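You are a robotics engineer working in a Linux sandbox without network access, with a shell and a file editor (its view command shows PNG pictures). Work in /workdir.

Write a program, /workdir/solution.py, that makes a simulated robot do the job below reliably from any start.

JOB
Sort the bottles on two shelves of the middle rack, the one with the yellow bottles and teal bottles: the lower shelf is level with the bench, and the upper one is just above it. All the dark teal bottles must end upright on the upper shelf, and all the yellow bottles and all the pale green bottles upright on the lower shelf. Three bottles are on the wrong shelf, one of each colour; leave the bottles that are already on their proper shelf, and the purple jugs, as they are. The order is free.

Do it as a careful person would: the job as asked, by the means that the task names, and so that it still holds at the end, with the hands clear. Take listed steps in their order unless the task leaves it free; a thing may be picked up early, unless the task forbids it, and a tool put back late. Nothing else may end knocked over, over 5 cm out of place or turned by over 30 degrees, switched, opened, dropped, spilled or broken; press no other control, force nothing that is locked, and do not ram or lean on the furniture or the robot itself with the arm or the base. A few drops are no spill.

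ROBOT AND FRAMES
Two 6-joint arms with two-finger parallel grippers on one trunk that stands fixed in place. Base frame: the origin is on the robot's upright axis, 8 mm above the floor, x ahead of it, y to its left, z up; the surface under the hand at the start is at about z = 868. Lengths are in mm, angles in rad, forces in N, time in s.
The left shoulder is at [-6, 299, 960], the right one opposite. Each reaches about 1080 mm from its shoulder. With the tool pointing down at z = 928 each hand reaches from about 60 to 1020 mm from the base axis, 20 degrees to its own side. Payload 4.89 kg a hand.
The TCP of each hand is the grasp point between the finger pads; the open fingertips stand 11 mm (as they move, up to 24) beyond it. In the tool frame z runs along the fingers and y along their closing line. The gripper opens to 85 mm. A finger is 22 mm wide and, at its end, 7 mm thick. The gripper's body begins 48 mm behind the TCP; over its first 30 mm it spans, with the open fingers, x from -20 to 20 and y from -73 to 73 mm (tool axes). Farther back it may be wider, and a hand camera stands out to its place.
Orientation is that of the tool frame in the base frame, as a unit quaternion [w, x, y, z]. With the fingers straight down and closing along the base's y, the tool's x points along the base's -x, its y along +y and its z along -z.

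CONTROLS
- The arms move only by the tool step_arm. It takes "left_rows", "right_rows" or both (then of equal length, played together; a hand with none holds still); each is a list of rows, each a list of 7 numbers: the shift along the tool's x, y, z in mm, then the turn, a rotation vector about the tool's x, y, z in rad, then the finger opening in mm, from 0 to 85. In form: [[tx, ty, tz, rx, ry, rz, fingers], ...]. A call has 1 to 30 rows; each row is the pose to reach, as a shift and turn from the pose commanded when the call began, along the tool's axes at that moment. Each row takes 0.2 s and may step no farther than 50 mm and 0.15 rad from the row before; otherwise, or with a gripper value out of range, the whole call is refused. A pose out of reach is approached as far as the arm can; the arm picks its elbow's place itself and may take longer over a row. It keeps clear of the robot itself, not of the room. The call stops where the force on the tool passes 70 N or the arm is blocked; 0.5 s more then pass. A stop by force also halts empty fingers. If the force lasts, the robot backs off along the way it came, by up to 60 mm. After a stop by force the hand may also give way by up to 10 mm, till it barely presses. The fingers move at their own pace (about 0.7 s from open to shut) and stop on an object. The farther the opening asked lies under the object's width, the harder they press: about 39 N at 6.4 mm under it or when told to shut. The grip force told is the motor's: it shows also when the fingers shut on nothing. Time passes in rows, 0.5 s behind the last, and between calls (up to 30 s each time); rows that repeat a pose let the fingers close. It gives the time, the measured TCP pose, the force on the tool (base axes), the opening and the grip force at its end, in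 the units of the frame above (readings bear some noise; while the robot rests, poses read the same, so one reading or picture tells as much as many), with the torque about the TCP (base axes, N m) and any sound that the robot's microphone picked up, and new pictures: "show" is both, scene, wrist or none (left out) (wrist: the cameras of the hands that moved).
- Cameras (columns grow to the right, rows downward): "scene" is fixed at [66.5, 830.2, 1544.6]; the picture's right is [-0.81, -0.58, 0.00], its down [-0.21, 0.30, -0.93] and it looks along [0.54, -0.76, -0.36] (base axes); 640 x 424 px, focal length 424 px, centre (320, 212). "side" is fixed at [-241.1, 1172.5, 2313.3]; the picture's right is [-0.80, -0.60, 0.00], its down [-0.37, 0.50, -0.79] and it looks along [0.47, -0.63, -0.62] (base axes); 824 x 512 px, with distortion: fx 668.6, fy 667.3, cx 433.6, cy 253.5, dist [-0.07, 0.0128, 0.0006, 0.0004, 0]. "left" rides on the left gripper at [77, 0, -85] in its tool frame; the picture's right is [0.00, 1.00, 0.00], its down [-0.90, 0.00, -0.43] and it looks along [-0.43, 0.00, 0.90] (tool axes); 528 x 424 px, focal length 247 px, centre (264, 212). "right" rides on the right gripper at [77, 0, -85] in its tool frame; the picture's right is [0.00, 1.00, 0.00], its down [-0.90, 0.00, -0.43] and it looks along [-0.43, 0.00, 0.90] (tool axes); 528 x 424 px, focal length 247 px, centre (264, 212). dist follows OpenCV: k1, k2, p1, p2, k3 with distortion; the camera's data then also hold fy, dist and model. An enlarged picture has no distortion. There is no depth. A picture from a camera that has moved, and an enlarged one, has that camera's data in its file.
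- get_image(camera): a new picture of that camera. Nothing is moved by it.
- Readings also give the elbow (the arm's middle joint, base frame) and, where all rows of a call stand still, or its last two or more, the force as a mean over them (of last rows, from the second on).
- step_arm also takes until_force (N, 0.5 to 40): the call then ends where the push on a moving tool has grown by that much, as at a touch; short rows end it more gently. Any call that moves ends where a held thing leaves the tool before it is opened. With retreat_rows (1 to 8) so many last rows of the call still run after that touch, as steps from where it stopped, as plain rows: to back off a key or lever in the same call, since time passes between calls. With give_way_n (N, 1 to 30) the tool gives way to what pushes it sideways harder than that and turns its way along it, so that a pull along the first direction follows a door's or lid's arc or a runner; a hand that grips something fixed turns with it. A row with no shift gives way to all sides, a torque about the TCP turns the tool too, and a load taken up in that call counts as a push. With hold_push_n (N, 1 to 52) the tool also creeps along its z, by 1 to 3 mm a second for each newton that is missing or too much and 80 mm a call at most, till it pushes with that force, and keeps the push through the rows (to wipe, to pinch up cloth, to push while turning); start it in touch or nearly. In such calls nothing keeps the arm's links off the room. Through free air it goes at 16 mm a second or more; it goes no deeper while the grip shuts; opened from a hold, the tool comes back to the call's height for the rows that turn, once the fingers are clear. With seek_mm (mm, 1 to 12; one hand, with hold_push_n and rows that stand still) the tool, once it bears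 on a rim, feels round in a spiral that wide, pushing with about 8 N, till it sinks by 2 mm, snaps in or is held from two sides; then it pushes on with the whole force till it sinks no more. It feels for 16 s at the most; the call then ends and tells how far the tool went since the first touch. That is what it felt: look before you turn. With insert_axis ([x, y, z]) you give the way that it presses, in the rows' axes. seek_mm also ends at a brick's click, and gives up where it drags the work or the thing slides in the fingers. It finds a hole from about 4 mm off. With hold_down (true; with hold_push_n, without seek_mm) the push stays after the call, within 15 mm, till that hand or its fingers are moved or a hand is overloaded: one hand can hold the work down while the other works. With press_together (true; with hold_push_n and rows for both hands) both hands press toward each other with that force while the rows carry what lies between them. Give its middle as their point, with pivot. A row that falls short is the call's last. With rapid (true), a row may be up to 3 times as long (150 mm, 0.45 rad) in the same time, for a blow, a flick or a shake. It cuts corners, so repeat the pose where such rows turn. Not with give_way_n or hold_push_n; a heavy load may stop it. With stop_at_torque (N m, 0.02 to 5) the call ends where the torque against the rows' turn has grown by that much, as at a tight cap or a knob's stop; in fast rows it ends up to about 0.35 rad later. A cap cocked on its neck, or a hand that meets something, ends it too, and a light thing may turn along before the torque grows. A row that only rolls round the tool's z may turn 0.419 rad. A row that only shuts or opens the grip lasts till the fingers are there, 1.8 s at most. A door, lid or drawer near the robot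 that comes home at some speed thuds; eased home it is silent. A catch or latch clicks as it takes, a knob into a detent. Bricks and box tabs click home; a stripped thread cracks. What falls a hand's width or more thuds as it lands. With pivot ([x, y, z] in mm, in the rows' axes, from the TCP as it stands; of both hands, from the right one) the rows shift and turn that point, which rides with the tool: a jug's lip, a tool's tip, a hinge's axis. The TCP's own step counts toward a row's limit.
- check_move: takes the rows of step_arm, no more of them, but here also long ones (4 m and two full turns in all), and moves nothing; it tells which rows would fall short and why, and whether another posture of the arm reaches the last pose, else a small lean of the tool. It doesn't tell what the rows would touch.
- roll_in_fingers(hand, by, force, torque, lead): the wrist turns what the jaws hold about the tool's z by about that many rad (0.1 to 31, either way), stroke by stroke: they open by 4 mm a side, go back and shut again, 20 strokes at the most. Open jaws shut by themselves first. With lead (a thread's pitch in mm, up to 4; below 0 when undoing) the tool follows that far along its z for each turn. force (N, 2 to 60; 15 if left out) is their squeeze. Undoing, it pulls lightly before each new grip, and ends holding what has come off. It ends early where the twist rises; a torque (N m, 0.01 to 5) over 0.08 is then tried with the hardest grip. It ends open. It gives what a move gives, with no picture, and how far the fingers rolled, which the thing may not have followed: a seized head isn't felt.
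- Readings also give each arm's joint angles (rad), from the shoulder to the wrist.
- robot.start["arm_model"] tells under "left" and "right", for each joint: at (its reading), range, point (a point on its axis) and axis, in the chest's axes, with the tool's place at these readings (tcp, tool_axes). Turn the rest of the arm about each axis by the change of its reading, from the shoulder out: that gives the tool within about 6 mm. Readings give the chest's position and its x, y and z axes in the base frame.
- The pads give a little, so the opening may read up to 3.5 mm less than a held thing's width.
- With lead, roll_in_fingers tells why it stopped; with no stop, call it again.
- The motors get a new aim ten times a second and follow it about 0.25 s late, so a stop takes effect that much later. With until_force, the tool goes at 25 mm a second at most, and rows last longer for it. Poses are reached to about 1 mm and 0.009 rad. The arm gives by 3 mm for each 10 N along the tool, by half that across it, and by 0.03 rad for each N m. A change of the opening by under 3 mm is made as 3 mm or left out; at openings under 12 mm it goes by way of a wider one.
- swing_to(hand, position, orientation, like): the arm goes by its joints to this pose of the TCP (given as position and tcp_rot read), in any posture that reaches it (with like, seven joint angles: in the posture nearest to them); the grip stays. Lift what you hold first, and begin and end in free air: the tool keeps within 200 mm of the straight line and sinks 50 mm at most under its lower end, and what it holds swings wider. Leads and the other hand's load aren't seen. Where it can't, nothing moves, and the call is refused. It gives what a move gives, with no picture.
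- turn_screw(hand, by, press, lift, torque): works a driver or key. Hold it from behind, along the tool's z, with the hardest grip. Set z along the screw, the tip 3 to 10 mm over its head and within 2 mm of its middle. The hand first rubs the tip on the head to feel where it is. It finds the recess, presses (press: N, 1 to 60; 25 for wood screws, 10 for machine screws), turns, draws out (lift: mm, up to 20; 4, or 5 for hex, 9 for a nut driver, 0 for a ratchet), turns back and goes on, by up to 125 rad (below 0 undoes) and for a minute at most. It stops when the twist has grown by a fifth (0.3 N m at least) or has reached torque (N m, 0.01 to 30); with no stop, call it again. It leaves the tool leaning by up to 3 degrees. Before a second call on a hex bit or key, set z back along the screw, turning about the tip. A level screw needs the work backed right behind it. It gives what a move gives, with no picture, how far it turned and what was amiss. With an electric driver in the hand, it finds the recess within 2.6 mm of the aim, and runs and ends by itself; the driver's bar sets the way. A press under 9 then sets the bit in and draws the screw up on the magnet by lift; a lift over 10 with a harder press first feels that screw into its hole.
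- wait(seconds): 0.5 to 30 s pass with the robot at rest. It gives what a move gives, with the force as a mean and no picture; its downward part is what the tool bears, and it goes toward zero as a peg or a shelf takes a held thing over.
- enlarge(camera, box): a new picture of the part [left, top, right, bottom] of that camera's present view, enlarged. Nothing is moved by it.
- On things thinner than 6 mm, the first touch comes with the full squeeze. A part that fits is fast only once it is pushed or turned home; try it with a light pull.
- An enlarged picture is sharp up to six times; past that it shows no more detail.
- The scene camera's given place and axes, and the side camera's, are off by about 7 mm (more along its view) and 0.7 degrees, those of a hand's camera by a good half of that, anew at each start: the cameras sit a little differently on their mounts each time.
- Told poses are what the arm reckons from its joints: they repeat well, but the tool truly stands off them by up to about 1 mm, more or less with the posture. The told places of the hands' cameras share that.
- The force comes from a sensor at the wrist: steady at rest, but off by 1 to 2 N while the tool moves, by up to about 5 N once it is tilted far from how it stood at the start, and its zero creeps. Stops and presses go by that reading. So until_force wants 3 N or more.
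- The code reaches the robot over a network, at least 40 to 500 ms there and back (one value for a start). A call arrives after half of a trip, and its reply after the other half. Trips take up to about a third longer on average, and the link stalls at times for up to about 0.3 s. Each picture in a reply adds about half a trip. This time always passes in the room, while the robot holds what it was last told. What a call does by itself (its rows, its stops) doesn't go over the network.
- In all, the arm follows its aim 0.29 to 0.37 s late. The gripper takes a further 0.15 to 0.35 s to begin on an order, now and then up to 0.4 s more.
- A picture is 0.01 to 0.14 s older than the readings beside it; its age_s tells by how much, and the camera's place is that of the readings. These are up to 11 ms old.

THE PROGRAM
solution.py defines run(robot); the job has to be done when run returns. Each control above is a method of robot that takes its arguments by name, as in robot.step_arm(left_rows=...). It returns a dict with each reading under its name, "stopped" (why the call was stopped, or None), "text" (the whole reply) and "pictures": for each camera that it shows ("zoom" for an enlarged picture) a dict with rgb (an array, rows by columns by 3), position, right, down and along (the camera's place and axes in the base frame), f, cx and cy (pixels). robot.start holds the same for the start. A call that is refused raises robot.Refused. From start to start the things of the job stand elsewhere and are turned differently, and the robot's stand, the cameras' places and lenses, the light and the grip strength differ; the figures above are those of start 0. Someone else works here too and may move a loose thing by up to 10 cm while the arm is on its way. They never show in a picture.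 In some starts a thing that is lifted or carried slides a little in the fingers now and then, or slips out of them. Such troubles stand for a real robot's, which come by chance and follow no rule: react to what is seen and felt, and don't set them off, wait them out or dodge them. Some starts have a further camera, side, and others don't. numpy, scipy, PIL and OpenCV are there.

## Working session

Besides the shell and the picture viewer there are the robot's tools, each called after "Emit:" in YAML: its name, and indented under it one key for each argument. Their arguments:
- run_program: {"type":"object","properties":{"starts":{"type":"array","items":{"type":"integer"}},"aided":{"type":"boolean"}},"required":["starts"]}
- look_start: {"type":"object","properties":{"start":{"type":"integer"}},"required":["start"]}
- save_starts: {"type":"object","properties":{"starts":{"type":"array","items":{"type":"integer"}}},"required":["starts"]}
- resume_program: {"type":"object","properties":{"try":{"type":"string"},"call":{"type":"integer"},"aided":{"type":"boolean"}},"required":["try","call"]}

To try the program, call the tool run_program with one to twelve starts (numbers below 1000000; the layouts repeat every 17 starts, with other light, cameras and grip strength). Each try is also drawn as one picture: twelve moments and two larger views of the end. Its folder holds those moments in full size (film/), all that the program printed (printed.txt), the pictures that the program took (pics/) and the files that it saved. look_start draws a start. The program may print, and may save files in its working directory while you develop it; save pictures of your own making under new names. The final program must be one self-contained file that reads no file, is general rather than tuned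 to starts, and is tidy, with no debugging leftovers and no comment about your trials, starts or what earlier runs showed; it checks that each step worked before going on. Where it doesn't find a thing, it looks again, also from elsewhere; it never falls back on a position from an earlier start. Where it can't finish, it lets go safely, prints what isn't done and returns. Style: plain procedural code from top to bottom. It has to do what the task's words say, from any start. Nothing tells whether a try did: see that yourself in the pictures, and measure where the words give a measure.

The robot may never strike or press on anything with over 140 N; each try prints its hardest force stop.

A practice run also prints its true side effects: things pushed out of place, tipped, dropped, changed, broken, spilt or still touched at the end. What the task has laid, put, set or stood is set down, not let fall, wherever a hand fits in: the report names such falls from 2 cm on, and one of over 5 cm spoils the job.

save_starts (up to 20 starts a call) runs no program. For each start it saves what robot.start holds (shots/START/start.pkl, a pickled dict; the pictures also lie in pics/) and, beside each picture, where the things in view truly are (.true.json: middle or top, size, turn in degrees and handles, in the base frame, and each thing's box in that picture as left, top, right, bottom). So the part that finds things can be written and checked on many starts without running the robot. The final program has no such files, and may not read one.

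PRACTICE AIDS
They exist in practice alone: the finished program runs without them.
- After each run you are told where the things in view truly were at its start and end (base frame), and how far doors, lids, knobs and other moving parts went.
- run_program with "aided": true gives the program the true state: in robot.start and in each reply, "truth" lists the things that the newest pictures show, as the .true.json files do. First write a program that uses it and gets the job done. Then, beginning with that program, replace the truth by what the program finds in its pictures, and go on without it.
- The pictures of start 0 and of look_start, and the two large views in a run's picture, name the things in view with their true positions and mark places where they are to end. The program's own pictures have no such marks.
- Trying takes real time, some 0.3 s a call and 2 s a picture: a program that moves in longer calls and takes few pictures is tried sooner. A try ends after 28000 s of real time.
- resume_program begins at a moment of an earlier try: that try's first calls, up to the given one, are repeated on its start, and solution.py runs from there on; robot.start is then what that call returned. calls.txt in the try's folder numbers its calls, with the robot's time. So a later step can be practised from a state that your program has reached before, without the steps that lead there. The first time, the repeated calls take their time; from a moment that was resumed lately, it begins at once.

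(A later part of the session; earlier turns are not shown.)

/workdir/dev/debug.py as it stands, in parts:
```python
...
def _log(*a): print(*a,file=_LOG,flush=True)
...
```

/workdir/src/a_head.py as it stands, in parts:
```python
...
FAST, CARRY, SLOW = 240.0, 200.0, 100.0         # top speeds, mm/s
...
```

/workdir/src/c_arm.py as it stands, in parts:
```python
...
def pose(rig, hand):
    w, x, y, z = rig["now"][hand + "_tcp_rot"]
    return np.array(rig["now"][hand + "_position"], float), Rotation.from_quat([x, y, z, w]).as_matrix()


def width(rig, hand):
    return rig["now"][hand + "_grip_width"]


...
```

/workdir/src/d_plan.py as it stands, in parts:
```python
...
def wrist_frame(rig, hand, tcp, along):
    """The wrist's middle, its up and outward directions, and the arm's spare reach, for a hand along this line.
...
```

Emit:
run_program:
  starts: [118,119,120,121,124,125,126,127,90001,250000,314159,777777]
  aided: false

```text
start 118: the program ran to its end; ended at 399 s after 204 calls; force stops 0; side effects: none; picture: runs/019_start118/film.png
truly, at the start (base frame, mm): bathroom cleaner bottle middle [912.0, -56.0, 1360.0], turned -124.0 degrees; centre rack third shelf top [1001.0, -180.0, 873.0], turned -93.0 degrees; toilet cleaner bottle middle [906.0, -14.0, 966.0], turned -92.0 degrees; centre rack fourth shelf top [1001.0, -180.0, 1247.0], turned -93.0 degrees; bleach bottle middle [948.0, -334.0, 1347.0], turned -57.0 degrees; price card middle [830.0, 204.0, 1210.0], turned -93.0 degrees; toilet cleaner bottle middle [894.0, 196.0, 1340.0], turned -97.0 degrees; bathroom cleaner cap middle [889.0, 212.0, 1098.0], turned -89.0 degrees; toilet cleaner bottle middle [877.0, 66.0, 1340.0], turned -96.0 degrees; toilet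 cleaner cap middle [896.0, 217.0, 1441.0], turned -97.0 degrees
truly, at the end (base frame, mm): bathroom cleaner bottle middle [923.0, -26.0, 986.0], turned 176.0 degrees; toilet cleaner bottle middle [881.0, -233.0, 1340.0], turned -177.0 degrees; bleach bottle middle [914.0, -189.0, 973.0], turned -65.0 degrees; price card middle [786.0, -588.0, 1212.0], turned -93.0 degrees; price card middle [791.0, -486.0, 1580.0], turned -93.0 degrees; floor cleaner jug middle [850.0, -520.0, 1368.0], turned -101.0 degrees; floor cleaner cap middle [851.0, -515.0, 1486.0], turned -101.0 degrees
Trying again: the right hand fell short of its aim
Trying again: the right hand fell short of its aim
Done: the green bottle stands on the lower shelf.
Done: the yellow bottle stands on the lower shelf.
Done: the teal bottle stands on the upper shelf.

start 119: the program ran to its end; ended at 261 s after 144 calls; force stops 0; side effects: none; picture: runs/019_start119/film.png
truly, at the start (base frame, mm): bathroom cleaner bottle middle [769.0, -8.0, 1355.0], turned 180.0 degrees; centre rack third shelf top [894.0, -78.0, 868.0], turned -92.0 degrees; toilet cleaner bottle middle [793.0, 109.0, 962.0], turned -98.0 degrees; centre rack fourth shelf top [894.0, -78.0, 1242.0], turned -92.0 degrees; bleach bottle middle [772.0, -233.0, 1343.0], turned -144.0 degrees; price card middle [709.0, 144.0, 1575.0], turned -92.0 degrees; toilet cleaner cap middle [766.0, 186.0, 1436.0], turned -95.0 degrees; bathroom cleaner cap middle [769.0, -8.0, 1468.0], turned 180.0 degrees; price card middle [693.0, -389.0, 1576.0], turned -92.0 degrees; toilet cleaner bottle middle [764.0, 165.0, 1336.0], turned -95.0 degrees; bleach cap middle [772.0, -233.0, 1438.0], turned -144.0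 degrees
truly, at the end (base frame, mm): bathroom cleaner bottle middle [809.0, 151.0, 981.0], turned 179.0 degrees; centre rack third shelf top [894.0, -78.0, 868.0], turned -92.0 degrees; toilet cleaner bottle middle [803.0, -135.0, 1336.0], turned -176.0 degrees; centre rack fourth shelf top [894.0, -78.0, 1242.0], turned -92.0 degrees; bleach bottle middle [778.0, -74.0, 969.0], turned -145.0 degrees; price card middle [690.0, -492.0, 1207.0], turned -92.0 degrees; floor cleaner jug middle [753.0, -422.0, 1364.0], turned -100.0 degrees; price card middle [693.0, -389.0, 1576.0], turned -92.0 degrees; floor cleaner cap middle [754.0, -417.0, 1481.0], turned -100.0 degrees; spray bottle trigger middle [602.0, -718.0, 1094.0], turned to -0.0 degrees (shut 0.0, open 20.0); toilet cleaner cap middle [779.0, 316.0, 1436.0], turned -96.0 degrees; price card middle [713.0, 302.0, 1206.0], turned -92.0 degrees; toilet cleaner bottle middle [777.0, 295.0, 1336.0], turned -96.0 degrees; lavender washing powder box middle [728.0, -438.0, 1706.0], turned -92.0 degrees
truly, parts that move: spray bottle trigger turns from 0 (shut) to 20 (open) degrees: -0 at the start, -0 to -0 on the way, -0 at the end
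Done: the green bottle stands on the lower shelf.
Done: the yellow bottle stands on the lower shelf.
Done: the teal bottle stands on the upper shelf.

start 120: the program ran to its end; ended at 249 s after 137 calls; force stops 0; side effects: none; picture: runs/019_start120/film.png
truly, at the start (base frame, mm): bathroom cleaner bottle middle [741.0, -160.0, 1355.0], turned 76.0 degrees; centre rack third shelf top [897.0, -225.0, 868.0], turned -91.0 degrees; toilet cleaner bottle middle [802.0, -61.0, 961.0], turned 126.0 degrees; centre rack fourth shelf top [897.0, -225.0, 1242.0], turned -91.0 degrees; bleach bottle middle [851.0, -380.0, 1342.0], turned -82.0 degrees; price card middle [711.0, 152.0, 1205.0], turned -91.0 degrees; toilet cleaner bottle middle [774.0, 147.0, 1335.0], turned -95.0 degrees; bathroom cleaner cap middle [769.0, 162.0, 1093.0], turned -87.0 degrees; toilet cleaner cap middle [776.0, 167.0, 1436.0], turned -95.0 degrees; measuring jug middle [637.0, 454.0, 940.0], turned -91.0 degrees; toilet cleaner bottle middle [763.0, 16.0, 1335.0], turned -94.0 degrees; bathroom cleaner bottle middle [769.0, 162.0, 981.0], turned -87.0 degrees; toilet cleaner cap middle [765.0, 37.0, 1436.0], turned -94.0 degrees; bathroom cleaner cap middle [741.0, -160.0, 1467.0], turned 76.0 degrees
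truly, at the end (base frame, mm): bathroom cleaner bottle middle [779.0, -5.0, 981.0], turned 93.0 degrees; centre rack third shelf top [897.0, -225.0, 868.0], turned -91.0 degrees; toilet cleaner bottle middle [802.0, -303.0, 1335.0], turned -176.0 degrees; centre rack fourth shelf top [897.0, -225.0, 1242.0], turned -91.0 degrees; bleach bottle middle [799.0, -215.0, 968.0], turned -82.0 degrees; price card middle [700.0, -539.0, 1575.0], turned -91.0 degrees; floor cleaner jug middle [761.0, -571.0, 1363.0], turned -99.0 degrees; floor cleaner cap middle [761.0, -566.0, 1481.0], turned -99.0 degrees; price card middle [699.0, -641.0, 1207.0], turned -91.0 degrees; lavender washing powder box middle [736.0, -587.0, 1705.0], turned -91.0 degrees; lemon washing powder box middle [736.0, -427.0, 1705.0], turned -90.0 degrees
Done: the green bottle stands on the lower shelf.
Done: the yellow bottle stands on the lower shelf.
Done: the teal bottle stands on the upper shelf.

start 121: the program ran to its end; ended at 306 s after 144 calls; force stops 0; side effects: none; picture: runs/019_start121/film.png
truly, at the start (base frame, mm): bathroom cleaner bottle middle [737.0, 157.0, 1370.0], turned 107.0 degrees; centre rack third shelf top [879.0, 106.0, 883.0], turned -83.0 degrees; toilet cleaner bottle middle [740.0, 257.0, 976.0], turned -121.0 degrees; bleach bottle middle [800.0, -69.0, 1357.0], turned -13.0 degrees; price card middle [662.0, 297.0, 1589.0], turned -83.0 degrees; bathroom cleaner cap middle [737.0, 157.0, 1482.0], turned 107.0 degrees; price card middle [727.0, -232.0, 1590.0], turned -83.0 degrees; toilet cleaner cap middle [712.0, 347.0, 1451.0], turned -86.0 degrees; toilet cleaner bottle middle [714.0, 327.0, 1350.0], turned -86.0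 degrees; lemon washing powder box middle [710.0, 189.0, 1720.0], turned -84.0 degrees; floor cleaner cap middle [791.0, -250.0, 1496.0], turned -91.0 degrees; bleach cap middle [800.0, -69.0, 1452.0], turned -13.0 degrees
truly, at the end (base frame, mm): bathroom cleaner bottle middle [759.0, 319.0, 996.0], turned 103.0 degrees; centre rack third shelf top [879.0, 106.0, 883.0], turned -83.0 degrees; toilet cleaner bottle middle [778.0, -24.0, 1350.0], turned -166.0 degrees; bleach bottle middle [762.0, 92.0, 983.0], turned -20.0 degrees; toilet cleaner cap middle [706.0, 478.0, 1451.0], turned -87.0 degrees; price card middle [643.0, 454.0, 1220.0], turned -83.0 degrees; toilet cleaner bottle middle [707.0, 457.0, 1350.0], turned -87.0 degrees; toilet cleaner cap middle [712.0, 347.0, 1451.0], turned -86.0 degrees; toilet cleaner bottle middle [714.0, 327.0, 1350.0], turned -86.0 degrees; price card middle [662.0, 297.0, 1589.0], turned -83.0 degrees; spray bottle trigger middle [686.0, -571.0, 1108.0], turned to -0.0 degrees (shut 0.0, open 20.0); bathroom cleaner cap middle [700.0, 472.0, 1108.0], turned -79.0 degrees; lavender washing powder box middle [673.0, 494.0, 1720.0], turned -83.0 degrees; price card middle [739.0, -334.0, 1222.0], turned -83.0 degrees
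truly, parts that move: spray bottle trigger turns from 0 (shut) to 20 (open) degrees: -0 at the start, -0 to -0 on the way, -0 at the end
Done: the green bottle stands on the lower shelf.
Done: the yellow bottle stands on the lower shelf.
Done: the teal bottle stands on the upper shelf.

start 124: the program ran to its end; ended at 296 s after 156 calls; force stops 0; side effects: none; picture: runs/019_start124/film.png
truly, at the start (base frame, mm): bathroom cleaner bottle middle [788.0, 77.0, 1357.0], turned -48.0 degrees; centre rack third shelf top [881.0, -14.0, 870.0], turned -88.0 degrees; toilet cleaner bottle middle [752.0, 158.0, 964.0], turned -155.0 degrees; centre rack fourth shelf top [881.0, -14.0, 1244.0], turned -88.0 degrees; bleach bottle middle [787.0, -181.0, 1345.0], turned -18.0 degrees; price card middle [681.0, 196.0, 1577.0], turned -88.0 degrees; toilet cleaner cap middle [736.0, 241.0, 1438.0], turned -91.0 degrees; price card middle [700.0, -337.0, 1578.0], turned -88.0 degrees; toilet cleaner bottle middle [735.0, 221.0, 1338.0], turned -91.0 degrees; bleach cap middle [787.0, -181.0, 1440.0], turned -18.0 degrees; toilet cleaner cap middle [740.0, 372.0, 1438.0], turned -92.0 degrees; lavender washing powder box middle [717.0, 237.0, 1707.0], turned -87.0 degrees; lemon washing powder box middle [727.0, -70.0, 1707.0], turned -88.0 degrees; lemon washing powder box middle [730.0, -224.0, 1707.0], turned -87.0 degrees
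truly, at the end (base frame, mm): bathroom cleaner bottle middle [780.0, 202.0, 983.0], turned 1.0 degrees; centre rack third shelf top [881.0, -14.0, 870.0], turned -88.0 degrees; toilet cleaner bottle middle [767.0, -53.0, 1338.0], turned -172.0 degrees; bleach bottle middle [763.0, -24.0, 971.0], turned -10.0 degrees; price card middle [703.0, -440.0, 1209.0], turned -88.0 degrees; toilet cleaner cap middle [740.0, 372.0, 1438.0], turned -92.0 degrees; price card middle [676.0, 354.0, 1208.0], turned -88.0 degrees; toilet cleaner bottle middle [740.0, 351.0, 1338.0], turned -92.0 degrees; floor cleaner jug middle [762.0, -366.0, 1366.0], turned -96.0 degrees; price card middle [700.0, -337.0, 1578.0], turned -88.0 degrees; floor cleaner cap middle [762.0, -361.0, 1483.0], turned -96.0 degrees; spray bottle trigger middle [630.0, -671.0, 1095.0], turned to -0.0 degrees (shut 0.0, open 20.0); toilet cleaner cap middle [736.0, 241.0, 1438.0], turned -91.0 degrees; lavender washing powder box middle [709.0, 391.0, 1707.0], turned -88.0 degrees; toilet cleaner bottle middle [735.0, 221.0, 1338.0], turned -91.0 degrees
truly, parts that move: spray bottle trigger turns from 0 (shut) to 20 (open) degrees: -0 at the start, -0 to -0 on the way, -0 at the end
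Done: the green bottle stands on the lower shelf.
Done: the yellow bottle stands on the lower shelf.
Done: the teal bottle stands on the upper shelf.

start 125: the program ran to its end; ended at 254 s after 141 calls; force stops 0; side effects: none; picture: runs/019_start125/film.png
truly, at the start (base frame, mm): bathroom cleaner bottle middle [725.0, 133.0, 1358.0], turned 146.0 degrees; centre rack third shelf top [888.0, 78.0, 871.0], turned -86.0 degrees; toilet cleaner bottle middle [757.0, 285.0, 964.0], turned 105.0 degrees; centre rack fourth shelf top [888.0, 78.0, 1245.0], turned -86.0 degrees; bleach bottle middle [746.0, -92.0, 1345.0], turned -164.0 degrees; price card middle [680.0, 280.0, 1577.0], turned -86.0 degrees; bleach cap middle [746.0, -92.0, 1440.0], turned -164.0 degrees; price card middle [720.0, -252.0, 1578.0], turned -86.0 degrees; bathroom cleaner cap middle [725.0, 133.0, 1470.0], turned 146.0 degrees; toilet cleaner cap middle [732.0, 328.0, 1438.0], turned -89.0 degrees; floor cleaner cap middle [783.0, -273.0, 1484.0], turned -94.0 degrees; toilet cleaner bottle middle [733.0, 307.0, 1338.0], turned -89.0 degrees
truly, at the end (base frame, mm): bathroom cleaner bottle middle [778.0, 251.0, 984.0], turned -176.0 degrees; centre rack third shelf top [888.0, 78.0, 871.0], turned -86.0 degrees; toilet cleaner bottle middle [774.0, -21.0, 1338.0], turned 168.0 degrees; centre rack fourth shelf top [888.0, 78.0, 1245.0], turned -86.0 degrees; bleach bottle middle [767.0, 69.0, 971.0], turned -162.0 degrees; toilet cleaner cap middle [732.0, 458.0, 1438.0], turned -90.0 degrees; price card middle [668.0, 437.0, 1208.0], turned -86.0 degrees; toilet cleaner bottle middle [732.0, 438.0, 1338.0], turned -90.0 degrees; toilet cleaner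 cap middle [732.0, 328.0, 1438.0], turned -89.0 degrees; toilet cleaner bottle middle [733.0, 307.0, 1338.0], turned -89.0 degrees; spray bottle trigger middle [663.0, -588.0, 1096.0], turned to -0.0 degrees (shut 0.0, open 20.0); price card middle [727.0, -354.0, 1210.0], turned -86.0 degrees; price card middle [680.0, 280.0, 1577.0], turned -86.0 degrees; lavender washing powder box middle [700.0, 476.0, 1708.0], turned -86.0 degrees; bathroom cleaner cap middle [726.0, 453.0, 1096.0], turned -82.0 degrees; floor cleaner jug middle [783.0, -278.0, 1366.0], turned -94.0 degrees
truly, parts that move: spray bottle trigger turns from 0 (shut) to 20 (open) degrees: -0 at the start, -0 to -0 on the way, -0 at the end
Done: the green bottle stands on the lower shelf.
Done: the yellow bottle stands on the lower shelf.
Done: the teal bottle stands on the upper shelf.

start 126: the program ran to its end; ended at 279 s after 142 calls; force stops 0; side effects: none; picture: runs/019_start126/film.png
truly, at the start (base frame, mm): bathroom cleaner bottle middle [753.0, 89.0, 1355.0], turned -148.0 degrees; centre rack third shelf top [884.0, -26.0, 868.0], turned -89.0 degrees; toilet cleaner bottle middle [770.0, 140.0, 961.0], turned -82.0 degrees; centre rack fourth shelf top [884.0, -26.0, 1242.0], turned -89.0 degrees; bleach bottle middle [822.0, -183.0, 1342.0], turned 105.0 degrees; price card middle [688.0, 187.0, 1575.0], turned -89.0 degrees; toilet cleaner cap middle [743.0, 232.0, 1436.0], turned -92.0 degrees; price card middle [697.0, -346.0, 1575.0], turned -89.0 degrees; bathroom cleaner cap middle [753.0, 89.0, 1467.0], turned -148.0 degrees; toilet cleaner bottle middle [742.0, 211.0, 1335.0], turned -92.0 degrees; toilet cleaner cap middle [750.0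, 362.0, 1436.0], turned -93.0 degrees
truly, at the end (base frame, mm): bathroom cleaner bottle middle [763.0, 107.0, 981.0], turned -173.0 degrees; toilet cleaner bottle middle [794.0, -72.0, 1335.0], turned -174.0 degrees; bleach bottle middle [769.0, -28.0, 968.0], turned 102.0 degrees; price card middle [699.0, -448.0, 1207.0], turned -89.0 degrees; toilet cleaner cap middle [750.0, 362.0, 1436.0], turned -93.0 degrees; floor cleaner jug middle [758.0, -376.0, 1363.0], turned -97.0 degrees; price card middle [697.0, -346.0, 1575.0], turned -89.0 degrees; price card middle [686.0, 345.0, 1206.0], turned -89.0 degrees; floor cleaner cap middle [759.0, -371.0, 1481.0], turned -97.0 degrees; toilet cleaner bottle middle [749.0, 342.0, 1335.0], turned -93.0 degrees; spray bottle trigger middle [621.0, -678.0, 1093.0], turned to -0.0 degrees (shut 0.0, open 20.0); toilet cleaner cap middle [743.0, 232.0, 1436.0], turned -92.0 degrees; lavender washing powder box middle [720.0, 382.0, 1705.0], turned -89.0 degrees
truly, parts that move: spray bottle trigger turns from 0 (shut) to 20 (open) degrees: -0 at the start, -0 to -0 on the way, -0 at the end
Done: the green bottle stands on the lower shelf.
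Done: the yellow bottle stands on the lower shelf.
Done: the teal bottle stands on the upper shelf.

start 127: the program ran to its end; ended at 335 s after 173 calls; force stops 0; side effects: none; picture: runs/019_start127/film.png
truly, at the start (base frame, mm): bathroom cleaner bottle middle [830.0, 163.0, 1364.0], turned -57.0 degrees; centre rack third shelf top [936.0, 62.0, 877.0], turned -85.0 degrees; toilet cleaner bottle middle [811.0, 220.0, 970.0], turned -171.0 degrees; bleach bottle middle [843.0, -103.0, 1351.0], turned 33.0 degrees; price card middle [783.0, -373.0, 1216.0], turned -85.0 degrees; floor cleaner jug middle [837.0, -297.0, 1372.0], turned -93.0 degrees; floor cleaner cap middle [839.0, -109.0, 1116.0], turned -93.0 degrees; sponge middle [684.0, -187.0, 893.0]; bleach cap middle [888.0, -321.0, 1073.0], turned -45.0 degrees; spray bottle trigger middle [722.0, -609.0, 1102.0], turned to -0.0 degrees (shut 0.0, open 20.0); price card middle [724.0, 260.0, 1583.0], turned -85.0 degrees; floor cleaner cap middle [837.0, -291.0, 1490.0], turned -93.0 degrees; bleach cap middle [843.0, -103.0, 1447.0], turned 33.0 degrees; price card middle [773.0, -271.0, 1584.0], turned -85.0 degrees; floor cleaner jug middle [839.0, -115.0, 998.0], turned -93.0 degrees
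truly, at the end (base frame, mm): bathroom cleaner bottle middle [825.0, 283.0, 990.0], turned 11.0 degrees; centre rack third shelf top [936.0, 62.0, 877.0], turned -85.0 degrees; toilet cleaner bottle middle [824.0, 42.0, 1344.0], turned 174.0 degrees; bleach bottle middle [823.0, 43.0, 977.0], turned 27.0 degrees; price card middle [710.0, 417.0, 1214.0], turned -85.0 degrees; toilet cleaner cap middle [773.0, 439.0, 1445.0], turned -89.0 degrees; toilet cleaner bottle middle [774.0, 418.0, 1344.0], turned -89.0 degrees; toilet cleaner cap middle [776.0, 308.0, 1445.0], turned -88.0 degrees; spray bottle trigger middle [722.0, -609.0, 1102.0], turned to -0.0 degrees (shut 0.0, open 20.0); price card middle [783.0, -373.0, 1216.0], turned -85.0 degrees; toilet cleaner bottle middle [777.0, 287.0, 1344.0], turned -88.0 degrees; price card middle [724.0, 260.0, 1583.0], turned -85.0 degrees; lavender washing powder box middle [741.0, 456.0, 1714.0], turned -85.0 degrees
truly, parts that move: spray bottle trigger turns from 0 (shut) to 20 (open) degrees: -0 at the start, -0 to -0 on the way, -0 at the end
Trying again: stopped in row 2 (left hand): the held thing left the tool; the commanded pose is now the measured one
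Done: the green bottle stands on the lower shelf.
Done: the yellow bottle stands on the lower shelf.
Done: the teal bottle stands on the upper shelf.

start 90001: the program ran to its end; ended at 332 s after 165 calls; force stops 0; side effects: none; picture: runs/019_start90001/film.png
truly, at the start (base frame, mm): bathroom cleaner bottle middle [799.0, -16.0, 1355.0], turned 37.0 degrees; centre rack third shelf top [904.0, -88.0, 868.0], turned -95.0 degrees; toilet cleaner bottle middle [816.0, 106.0, 961.0], turned -101.0 degrees; centre rack fourth shelf top [904.0, -88.0, 1242.0], turned -95.0 degrees; bleach bottle middle [806.0, -243.0, 1342.0], turned -138.0 degrees; price card middle [734.0, 146.0, 1574.0], turned -95.0 degrees; price card middle [683.0, -385.0, 1575.0], turned -95.0 degrees; toilet cleaner cap middle [793.0, 184.0, 1435.0], turned -98.0 degrees; toilet cleaner bottle middle [790.0, 164.0, 1335.0], turned -98.0 degrees; bathroom cleaner cap middle [799.0, -16.0, 1467.0], turned 37.0 degrees
truly, at the end (base frame, mm): bathroom cleaner bottle middle [828.0, 64.0, 981.0], turned -4.0 degrees; centre rack third shelf top [904.0, -88.0, 868.0], turned -95.0 degrees; toilet cleaner bottle middle [810.0, -160.0, 1335.0], turned 176.0 degrees; centre rack fourth shelf top [904.0, -88.0, 1242.0], turned -95.0 degrees; bleach bottle middle [790.0, -82.0, 968.0], turned -138.0 degrees; price card middle [674.0, -487.0, 1207.0], turned -95.0 degrees; floor cleaner jug middle [741.0, -422.0, 1363.0], turned -103.0 degrees; floor cleaner cap middle [742.0, -416.0, 1481.0], turned -103.0 degrees; price card middle [683.0, -385.0, 1575.0], turned -95.0 degrees; spray bottle trigger middle [571.0, -707.0, 1093.0], turned to -0.0 degrees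 (shut 0.0, open 20.0); lavender washing powder box middle [715.0, -436.0, 1705.0], turned -96.0 degrees; price card middle [748.0, 303.0, 1205.0], turned -95.0 degrees; toilet cleaner cap middle [815.0, 313.0, 1435.0], turned -99.0 degrees
truly, parts that move: spray bottle trigger turns from 0 (shut) to 20 (open) degrees: -0 at the start, -0 to -0 on the way, -0 at the end
Done: the green bottle stands on the lower shelf.
Done: the yellow bottle stands on the lower shelf.
Done: the teal bottle stands on the upper shelf.

start 250000: the program ran to its end; ended at 289 s after 144 calls; force stops 0; side effects: none; picture: runs/019_start250000/film.png
truly, at the start (base frame, mm): bathroom cleaner bottle middle [753.0, 95.0, 1369.0], turned 11.0 degrees; centre rack third shelf top [890.0, 24.0, 882.0], turned -85.0 degrees; toilet cleaner bottle middle [757.0, 187.0, 975.0], turned -120.0 degrees; centre rack fourth shelf top [890.0, 24.0, 1256.0], turned -85.0 degrees; bleach bottle middle [805.0, -147.0, 1356.0], turned -15.0 degrees; price card middle [680.0, 224.0, 1589.0], turned -85.0 degrees; toilet cleaner cap middle [732.0, 272.0, 1450.0], turned -88.0 degrees; bathroom cleaner cap middle [753.0, 95.0, 1481.0], turned 11.0 degrees; price card middle [725.0, -307.0, 1589.0], turned -85.0 degrees; toilet cleaner bottle middle [732.0, 251.0, 1349.0], turned -88.0 degrees; toilet cleaner cap middle [730.0, 403.0, 1450.0], turned -89.0 degrees; lavender washing powder box middle [713.0, 267.0, 1719.0], turned -84.0 degrees
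truly, at the end (base frame, mm): bathroom cleaner bottle middle [780.0, 245.0, 995.0], turned 11.0 degrees; centre rack third shelf top [890.0, 24.0, 882.0], turned -85.0 degrees; toilet cleaner bottle middle [814.0, -81.0, 1349.0], turned -169.0 degrees; centre rack fourth shelf top [890.0, 24.0, 1256.0], turned -85.0 degrees; bleach bottle middle [775.0, 21.0, 982.0], turned -11.0 degrees; toilet cleaner cap middle [730.0, 403.0, 1450.0], turned -89.0 degrees; price card middle [666.0, 381.0, 1220.0], turned -85.0 degrees; toilet cleaner bottle middle [730.0, 382.0, 1349.0], turned -89.0 degrees; price card middle [734.0, -410.0, 1221.0], turned -85.0 degrees; spray bottle trigger middle [673.0, -645.0, 1107.0], turned to -0.0 degrees (shut 0.0, open 20.0); toilet cleaner cap middle [732.0, 272.0, 1450.0], turned -88.0 degrees; floor cleaner jug middle [789.0, -334.0, 1377.0], turned -93.0 degrees; toilet cleaner bottle middle [732.0, 251.0, 1349.0], turned -88.0 degrees; price card middle [725.0, -307.0, 1589.0], turned -85.0 degrees; floor cleaner cap middle [789.0, -328.0, 1495.0], turned -93.0 degrees; bathroom cleaner cap middle [724.0, 397.0, 1107.0], turned -81.0 degrees
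truly, parts that move: spray bottle trigger turns from 0 (shut) to 20 (open) degrees: -0 at the start, -0 to -0 on the way, -0 at the end
Done: the green bottle stands on the lower shelf.
Done: the yellow bottle stands on the lower shelf.
Done: the teal bottle stands on the upper shelf.

start 314159: the program ran to its end; ended at 312 s after 168 calls; force stops 0; side effects: none; picture: runs/019_start314159/film.png
truly, at the start (base frame, mm): bathroom cleaner bottle middle [912.0, -56.0, 1360.0], turned -124.0 degrees; centre rack third shelf top [1001.0, -180.0, 873.0], turned -93.0 degrees; toilet cleaner bottle middle [906.0, -14.0, 966.0], turned -92.0 degrees; centre rack fourth shelf top [1001.0, -180.0, 1247.0], turned -93.0 degrees; bleach bottle middle [948.0, -334.0, 1347.0], turned -57.0 degrees; price card middle [830.0, 204.0, 1210.0], turned -93.0 degrees; toilet cleaner bottle middle [894.0, 196.0, 1340.0], turned -97.0 degrees; bathroom cleaner cap middle [889.0, 212.0, 1098.0], turned -89.0 degrees; toilet cleaner bottle middle [877.0, 66.0, 1340.0], turned -96.0 degrees; toilet cleaner cap middle [896.0, 217.0, 1441.0], turned -97.0 degrees
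truly, at the end (base frame, mm): bathroom cleaner bottle middle [917.0, -32.0, 986.0], turned 178.0 degrees; centre rack third shelf top [1001.0, -180.0, 873.0], turned -93.0 degrees; toilet cleaner bottle middle [883.0, -226.0, 1340.0], turned -177.0 degrees; bleach bottle middle [916.0, -182.0, 973.0], turned -65.0 degrees; price card middle [786.0, -588.0, 1212.0], turned -93.0 degrees; price card middle [791.0, -486.0, 1580.0], turned -93.0 degrees; floor cleaner jug middle [850.0, -520.0, 1368.0], turned -101.0 degrees; floor cleaner cap middle [851.0, -515.0, 1486.0], turned -101.0 degrees
Done: the green bottle stands on the lower shelf.
Done: the yellow bottle stands on the lower shelf.
Done: the teal bottle stands on the upper shelf.

start 777777: the program ran to its end; ended at 256 s after 126 calls; force stops 0; side effects: none; picture: runs/019_start777777/film.png
truly, at the start (base frame, mm): bathroom cleaner bottle middle [744.0, 157.0, 1369.0], turned -167.0 degrees; centre rack third shelf top [875.0, 29.0, 882.0], turned -87.0 degrees; toilet cleaner bottle middle [754.0, 229.0, 976.0], turned 159.0 degrees; centre rack fourth shelf top [875.0, 29.0, 1256.0], turned -87.0 degrees; bleach bottle middle [753.0, -137.0, 1357.0], turned 70.0 degrees; price card middle [706.0, -400.0, 1221.0], turned -87.0 degrees; floor cleaner jug middle [763.0, -325.0, 1378.0], turned -95.0 degrees; floor cleaner cap middle [773.0, -138.0, 1121.0], turned -95.0 degrees; bleach cap middle [813.0, -351.0, 1078.0], turned -47.0 degrees; sponge middle [614.0, -210.0, 898.0]; price card middle [672.0, 235.0, 1589.0], turned -87.0 degrees; bleach cap middle [753.0, -137.0, 1452.0], turned 70.0 degrees; floor cleaner cap middle [763.0, -320.0, 1495.0], turned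 -95.0 degrees; floor cleaner jug middle [772.0, -143.0, 1004.0], turned -95.0 degrees; spray bottle trigger middle [637.0, -632.0, 1107.0], turned to -0.0 degrees (shut 0.0, open 20.0); toilet cleaner cap middle [725.0, 282.0, 1450.0], turned -90.0 degrees
truly, at the end (base frame, mm): bathroom cleaner bottle middle [745.0, 258.0, 995.0], turned -177.0 degrees; centre rack third shelf top [875.0, 29.0, 882.0], turned -87.0 degrees; toilet cleaner bottle middle [755.0, 19.0, 1350.0], turned 177.0 degrees; bleach bottle middle [754.0, 19.0, 983.0], turned 73.0 degrees; toilet cleaner cap middle [727.0, 412.0, 1450.0], turned -91.0 degrees; price card middle [663.0, 393.0, 1220.0], turned -87.0 degrees; toilet cleaner bottle middle [727.0, 392.0, 1350.0], turned -91.0 degrees; price card middle [706.0, -400.0, 1221.0], turned -87.0 degrees; spray bottle trigger middle [637.0, -632.0, 1107.0], turned to -0.0 degrees (shut 0.0, open 20.0); floor cleaner jug middle [763.0, -325.0, 1378.0], turned -95.0 degrees; toilet cleaner cap middle [725.0, 282.0, 1450.0], turned -90.0 degrees; floor cleaner cap middle [763.0, -320.0, 1495.0], turned -95.0 degrees; price card middle [700.0, -297.0, 1590.0], turned -87.0 degrees; toilet cleaner bottle middle [725.0, 261.0, 1350.0], turned -90.0 degrees; bathroom cleaner cap middle [721.0, 407.0, 1108.0], turned -83.0 degrees; lavender washing powder box middle [696.0, 431.0, 1719.0], turned -87.0 degrees
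truly, parts that move: spray bottle trigger turns from 0 (shut) to 20 (open) degrees: -0 at the start, -0 to -0 on the way, -0 at the end
Done: the green bottle stands on the lower shelf.
Done: the yellow bottle stands on the lower shelf.
Done: the teal bottle stands on the upper shelf.
```

View /workdir/runs/019_start118/film.png

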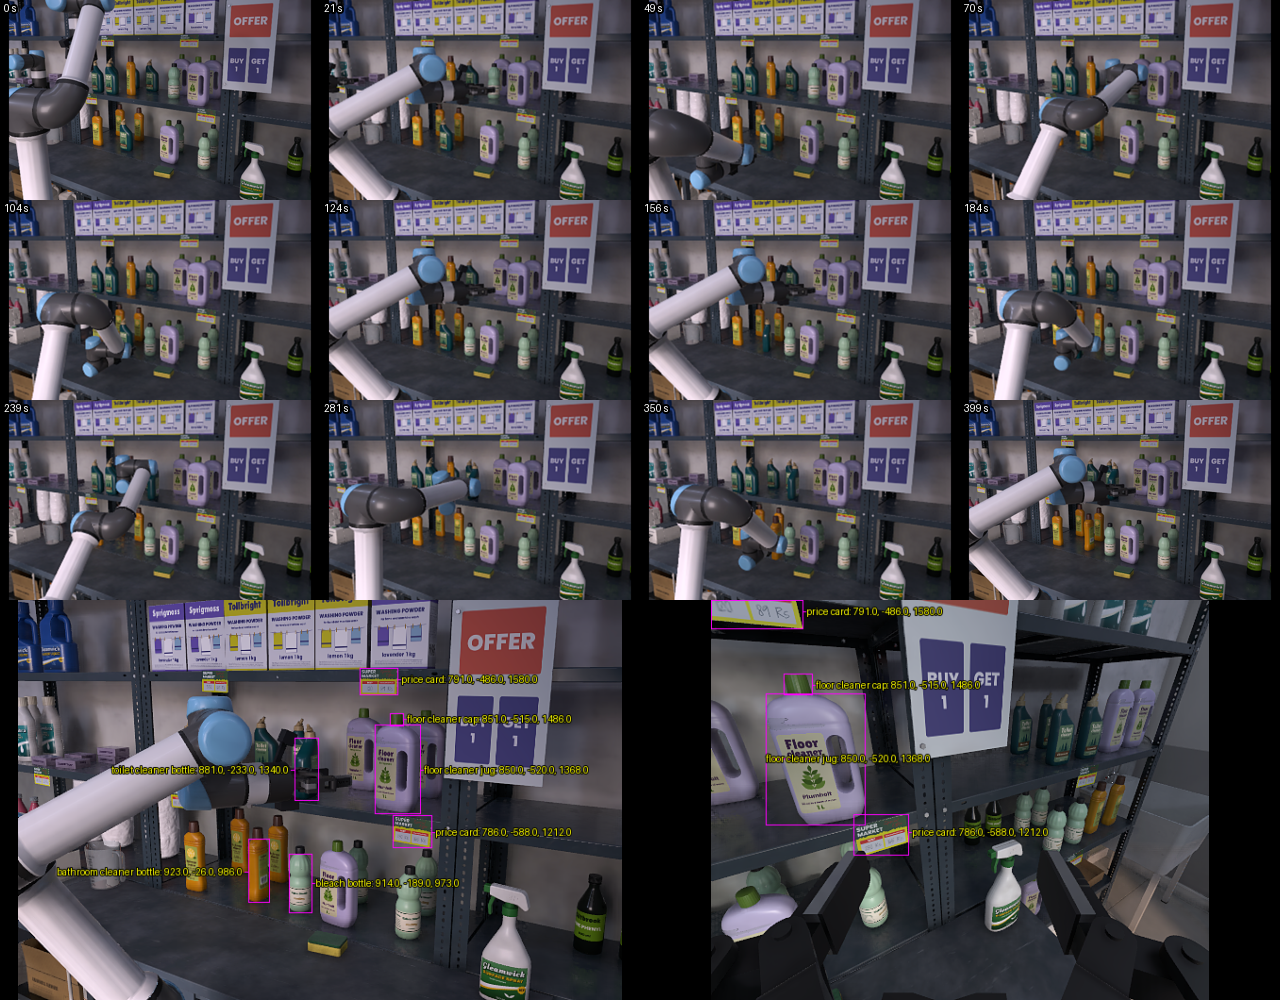

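View /workdir/runs/019_start127/film.png

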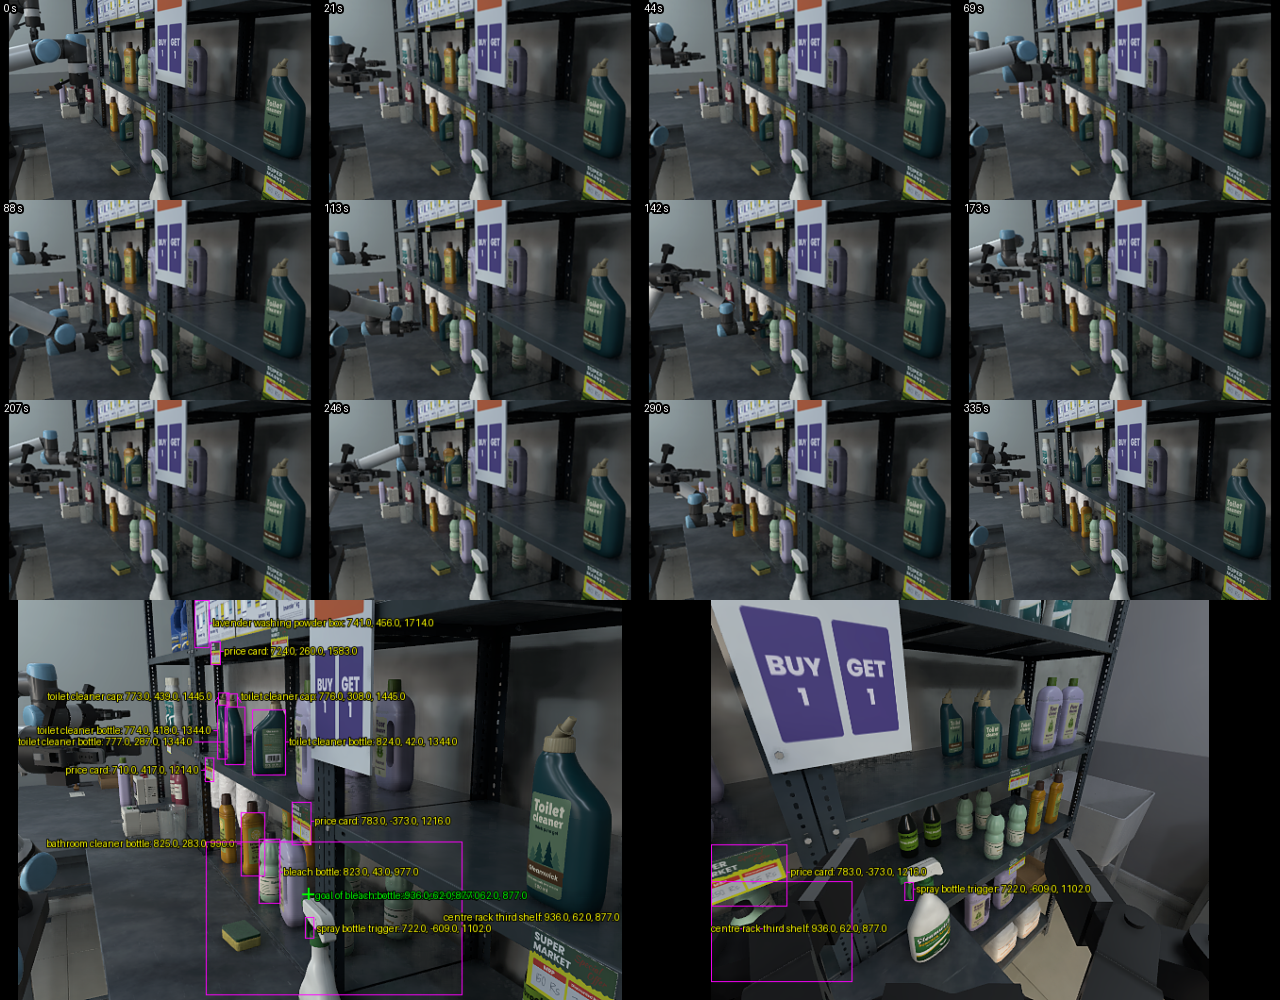

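```bash
cd /workdir && ls runs/019_start118 runs/019_start118/film; cat runs/019_start118/printed.txt; head -c 1500 runs/019_start118/calls.txt; echo; wc runs/019_start118/calls.txt; cat build.sh; ls src
```

```text
runs/019_start118:
calls.txt
film
film.png
pics
printed.txt
solution.py

runs/019_start118/film:
00_0s.png
01_21s.png
02_49s.png
03_70s.png
04_104s.png
05_124s.png
06_156s.png
07_184s.png
08_239s.png
09_281s.png
10_350s.png
11_399s.png
Trying again: the right hand fell short of its aim
Trying again: the right hand fell short of its aim
Done: the green bottle stands on the lower shelf.
Done: the yellow bottle stands on the lower shelf.
Done: the teal bottle stands on the upper shelf.
1 2.4 s step_arm
2 4.3 s step_arm
3 6.6 s swing_to
4 8.8 s swing_to
5 11.1 s swing_to
6 13.4 s swing_to
7 15.7 s swing_to
8 18.0 s swing_to
9 20.9 s step_arm
10 22.6 s step_arm
11 22.8 s get_image
12 25.3 s step_arm
13 25.5 s get_image
14 29.2 s step_arm
15 29.5 s get_image
16 31.9 s step_arm
17 32.2 s get_image
18 36.7 s step_arm
19 39.8 s step_arm
20 40.0 s get_image
21 42.5 s step_arm
22 42.7 s get_image
23 46.4 s step_arm
24 46.6 s get_image
25 49.1 s step_arm
26 49.3 s get_image
27 58.4 s step_arm
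28 58.7 s get_image
29 61.5 s step_arm
30 61.8 s get_image
31 64.7 s step_arm
32 64.9 s get_image
33 67.3 s step_arm
34 67.6 s get_image
35 70.4 s step_arm
36 70.7 s get_image
37 73.2 s step_arm
38 75.0 s step_arm
39 75.3 s get_image
40 80.3 s step_arm
41 80.5 s get_image
42 84.6 s step_arm
43 84.8 s get_image
44 88.0 s step_arm
45 88.2 s get_image
46 97.2 s step_arm
47 97.5 s get_image
48 100.0 s step_arm
49 101.7 s step_arm
50 104.4 s step_arm
51 106.9 s step_arm
52 107.2 s get_image
53 110.0 s step_arm
54 110.3 s get_image
55 113.6 s step_arm
56 113.8 s get_image
57 116.7 s step_arm
58 116.9 s get_image
59 123.5 s step_arm
60 129.4 s step_arm
61 129.7 s get_image
62 131.8 s step_arm
63 132.0 s get_image
64 133.7 s step_arm
65 136.3 s step_arm
66 136.6 s get_image
67 138.7 s step_arm
68 140.2 s step_arm
69 144.2 s step_arm
70 146.3 s step_arm
71 148.0 s step_arm
72 151.3 s step_arm
73 156.1 s step_arm
74 161.3 s step_arm
75 161.6 s get_image
76 164.4 s step_arm
77 164.7 s get
 204  816 4198 runs/019_start118/calls.txt
#!/bin/sh
cd /workdir; cat src/*.py > solution.py; for f in "$@"; do cat dev/$f.py >> solution.py; done; python3 -m py_compile solution.py
a_head.py
b_see.py
c_arm.py
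d_plan.py
e_job.py
```

```bash
cd /workdir && cp solution.py /workdir/final_018.py && cat dev/debug.py && ./build.sh && cmp solution.py final_018.py && echo same; sed -n 66,130p runs/019_start118/calls.txt | tr '\n' ';'; echo; sed -n 95,135p runs/019_start127/calls.txt | tr '\n' ';'; ls runs/019_start127/pics | tr '\n' ' '
```

```text
# ---- development wrapper
import pickle, time as _time, traceback
np.set_printoptions(suppress=True, precision=2, linewidth=200)
_LOG=open('log.txt','w'); _shots=[]; _st={}
_N={'yellow':'bathroom cleaner bottle','teal':'toilet cleaner bottle','green':'bleach bottle'}
def _log(*a): print(*a,file=_LOG,flush=True)
def _f(x):
    if isinstance(x,dict):
        if 'slid' in x: return 'hold(slid %s)'%_f(x['slid'])
        if 'kind' in x: return '%s(%s yaw %d up %.1f m %.2f)'%(x['kind'],_f(x['foot']),np.degrees(yaw_of(x)),x['axes'][2,2],x.get('match',0))
        if 'colours' in x or 'robot' in x: return ''
        return '{'+' '.join(k+':'+_f(v) for k,v in x.items() if k!='things')+'}'
    if isinstance(x,np.ndarray): return ','.join('%.0f'%v for v in x) if x.ndim==1 else ''
    if isinstance(x,(list,tuple)): return '['+' '.join(map(_f,x))+']'
    if isinstance(x,(float,np.floating)): return '%.2f'%x
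    return str(x)
def _true(k):
    t=[t for t in _st.get('truth') or [] if t['name']==_N.get(k)]
    return ' TRUE %d,%d,%d yaw %d tilt %d'%(*t[0]['centre'][:2],t[0]['foot_top_z'][0],wrapped(t[0]['yaw']+180,360),t[0]['tilt']) if t else ''
def _wrap(name):
    fn=globals()[name]
    def w(*a,**k):
        t=_time.process_time(); r=fn(*a,**k)
        kinds=[x['kind'] for x in (r,*a) if isinstance(x,dict) and 'kind' in x]
        extra=''
        if name in('check_hold','take'): extra=' w %.1f gf %.0f Fz %.1f '%(width(a[0],_st['hand']),a[0]['now'][_st['hand']+'_gripper_force'],a[0]['now'][_st['hand']+'_contact_force'][2])
        if name in('look_closely','locate'): extra=_f(a[3])
        if name=='check_hold': extra+=_f(a[2])+_f(held_thing(*a[:3]))
        _log('%.0f'%_st.get('t',0),name,_f(r) if r is not None else '-',extra,_true(kinds[0]) if kinds and True else '','cpu %.0f'%(_time.process_time()-t) if _time.process_time()-t>2 else ''); return r
    globals()[name]=w
for _n in 'survey mount_error next_move look_closely aim_error take check_hold lower set_down check_spot let_go find_lying search_for stand_up plan_pickup'.split():
    if _n in globals(): _wrap(_n)
class _Proxy:
    def __init__(s,r): s.r=r; s.start=r.start; s.Refused=r.Refused
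    def __getattr__(s,n):
        def call(**k):
            r=getattr(s.r,n)(**k); _st['truth']=r.get('truth'); _st['t']=r.get('t',_st.get('t',0)); _st['n']=_st.get('n',0)+1
            if 'left_position' in r: _st['now']=r
            for h in SIDE:
                if h+'_rows' in k: _st['hand']=h
            if r['stopped'] and 'as much as was asked' not in r['stopped']: _log('STOP call',_st['n'],r['stopped'],r[_st['hand']+'_position'],[_true(k) for k in _N])
            for l in r['text'].split('\n'):
                if 'sound' in l or 'thud' in l or 'heard' in l: _log('SOUND',l)
            if n=='get_image' and k['camera'] in SIDE:
                h=k['camera']; _shots.append(dict(t=_st['t'],n=_st['n'],hand=h,pic=r['pictures'][h],truth=r.get('truth'),tcp=_st['now'][h+'_position'],rot=_st['now'][h+'_tcp_rot'],w=_st['now'][h+'_grip_width']))
            return r
        return call
_run=run
def run(robot):
    try: _run(_Proxy(robot))
    finally: pickle.dump(_shots,open('shots.pkl','wb'))
same
66 136.6 s get_image;67 138.7 s step_arm;68 140.2 s step_arm;69 144.2 s step_arm;70 146.3 s step_arm;71 148.0 s step_arm;72 151.3 s step_arm;73 156.1 s step_arm;74 161.3 s step_arm;75 161.6 s get_image;76 164.4 s step_arm;77 164.7 s get_image;78 167.9 s step_arm;79 168.1 s get_image;80 170.2 s step_arm;81 170.4 s get_image;82 172.1 s step_arm;83 174.9 s step_arm;84 175.2 s get_image;85 177.7 s step_arm;86 179.7 s step_arm;87 179.9 s get_image;88 184.1 s step_arm;89 184.4 s get_image;90 188.9 s step_arm;91 189.1 s get_image;92 191.8 s step_arm;93 192.0 s get_image;94 199.9 s step_arm;95 200.2 s get_image;96 202.4 s step_arm;97 204.1 s step_arm;98 206.6 s step_arm;99 208.2 s step_arm;100 210.0 s step_arm;101 210.3 s get_image;102 213.1 s step_arm;103 213.3 s get_image;104 216.9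 s step_arm;105 217.1 s get_image;106 220.0 s step_arm;107 220.2 s get_image;108 223.9 s step_arm;109 224.2 s get_image;110 226.2 s step_arm;111 226.5 s get_image;112 227.7 s step_arm;113 230.4 s step_arm;114 230.7 s get_image;115 233.2 s step_arm;116 234.7 s step_arm;117 236.0 s step_arm;118 237.3 s step_arm;119 238.8 s step_arm;120 241.2 s step_arm;121 243.9 s step_arm;122 245.4 s step_arm;123 245.7 s get_image;124 248.5 s step_arm;125 248.8 s get_image;126 252.6 s step_arm;127 252.8 s get_image;128 254.8 s step_arm;129 255.1 s get_image;130 256.5 s step_arm;
95 192.6 s get_image;96 195.2 s step_arm;97 196.7 s step_arm;98 198.5 s step_arm;99 200.5 s step_arm;100 202.1 s step_arm;101 204.6 s step_arm;102 207.2 s step_arm;103 207.5 s get_image;104 210.4 s step_arm;105 210.6 s get_image;106 213.5 s step_arm;107 213.8 s get_image;108 215.7 s step_arm;109 215.9 s get_image;110 218.9 s step_arm;111 219.2 s get_image;112 221.7 s step_arm;113 223.1 s step_arm;114 224.8 s step_arm;115 226.9 s step_arm;116 228.7 s step_arm;117 231.2 s step_arm;118 233.8 s step_arm;119 234.1 s get_image;120 236.9 s step_arm;121 237.2 s get_image;122 240.2 s step_arm;123 240.5 s get_image;124 242.4 s step_arm;125 242.7 s get_image;126 245.6 s step_arm;127 245.9 s get_image;128 248.5 s step_arm;129 250.5 s step_arm;130 251.9 s step_arm;131 253.7 s step_arm;132 256.2 s step_arm;133 258.5 s step_arm;134 258.8 s get_image;135 261.7 s step_arm;000_left.json 000_left.png 000_right.json 000_right.png 000_scene.json 000_scene.png 000_side.json 000_side.png 014_left.json 014_left.png 016_left.json 016_left.png 019_left.json 019_left.png 021_left.json 021_left.png 025_right.json 025_right.png 028_right.json 028_right.png 030_right.json 030_right.png 033_right.json 033_right.png 036_right.json 036_right.png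 038_right.json 038_right.png 041_right.json 041_right.png 043_right.json 043_right.png 046_right.json 046_right.png 049_right.json 049_right.png 052_right.json 052_right.png 055_right.json 055_right.png 057_right.json 057_right.png 060_right.json 060_right.png 066_right.json 066_right.png 068_right.json 068_right.png 073_left.json 073_left.png 076_left.json 076_left.png 078_left.json 078_left.png 080_left.json 080_left.png 084_left.json 084_left.png 088_left.json 088_left.png 090_left.json 090_left.png 093_left.json 093_left.png 095_left.json 095_left.png 098_left.json 098_left.png 105_left.json 105_left.png 107_left.json 107_left.png 109_left.json 109_left.png 112_left.json 112_left.png 114_left.json 114_left.png 116_left.json 116_left.png 118_left.json 118_left.png 128_left.json 128_left.png 130_left.json 130_left.png 132_left.json 132_left.png 134_left.json 134_left.png 137_left.json 137_left.png 146_left.json 146_left.png 148_left.json 148_left.png 150_left.json 150_left.png 152_left.json 152_left.png 155_left.json 155_left.png 162_left.json 162_left.png 165_left.json 165_left.png 167_left.json 167_left.png 169_left.json 169_left.png 172_left.json 172_left.png 176_left.json 176_left.png 178_left.json 178_left.png 180_left.json 180_left.png 182_left.json 182_left.png 185_left.json 185_left.png 187_left.json 187_left.png 194_left.json 194_left.png 196_left.json 196_left.png 198_left.json 198_left.png 200_left.json 200_left.png 203_left.json 203_left.png 205_left.json 205_left.png 
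```

```bash
cd /workdir && cat > dev/glides.py <<'EOF'

_glide=glide
def glide(rig, hand, position, tool, speed=FAST, **o):
    r=_glide(rig,hand,position,tool,speed,**o)
    p,a=pose(rig,hand); e=np.linalg.norm(p-position)
    if e>2.5 and not r:
        _log('  short call',_st['n'],hand,'aim',_f(position),'err',p-position,'%.1f'%e,'F',rig['now'][hand+'_contact_force'],'w',width(rig,hand),'spare %.0f'%wrist_frame(rig,hand,position,tool[:,2])[3],'j',rig['now'][hand+'_joint angles'], rig['now']['text'].split('\n')[0][:200])
    return r
EOF
./build.sh debug glides
```

```text
(no output)
```

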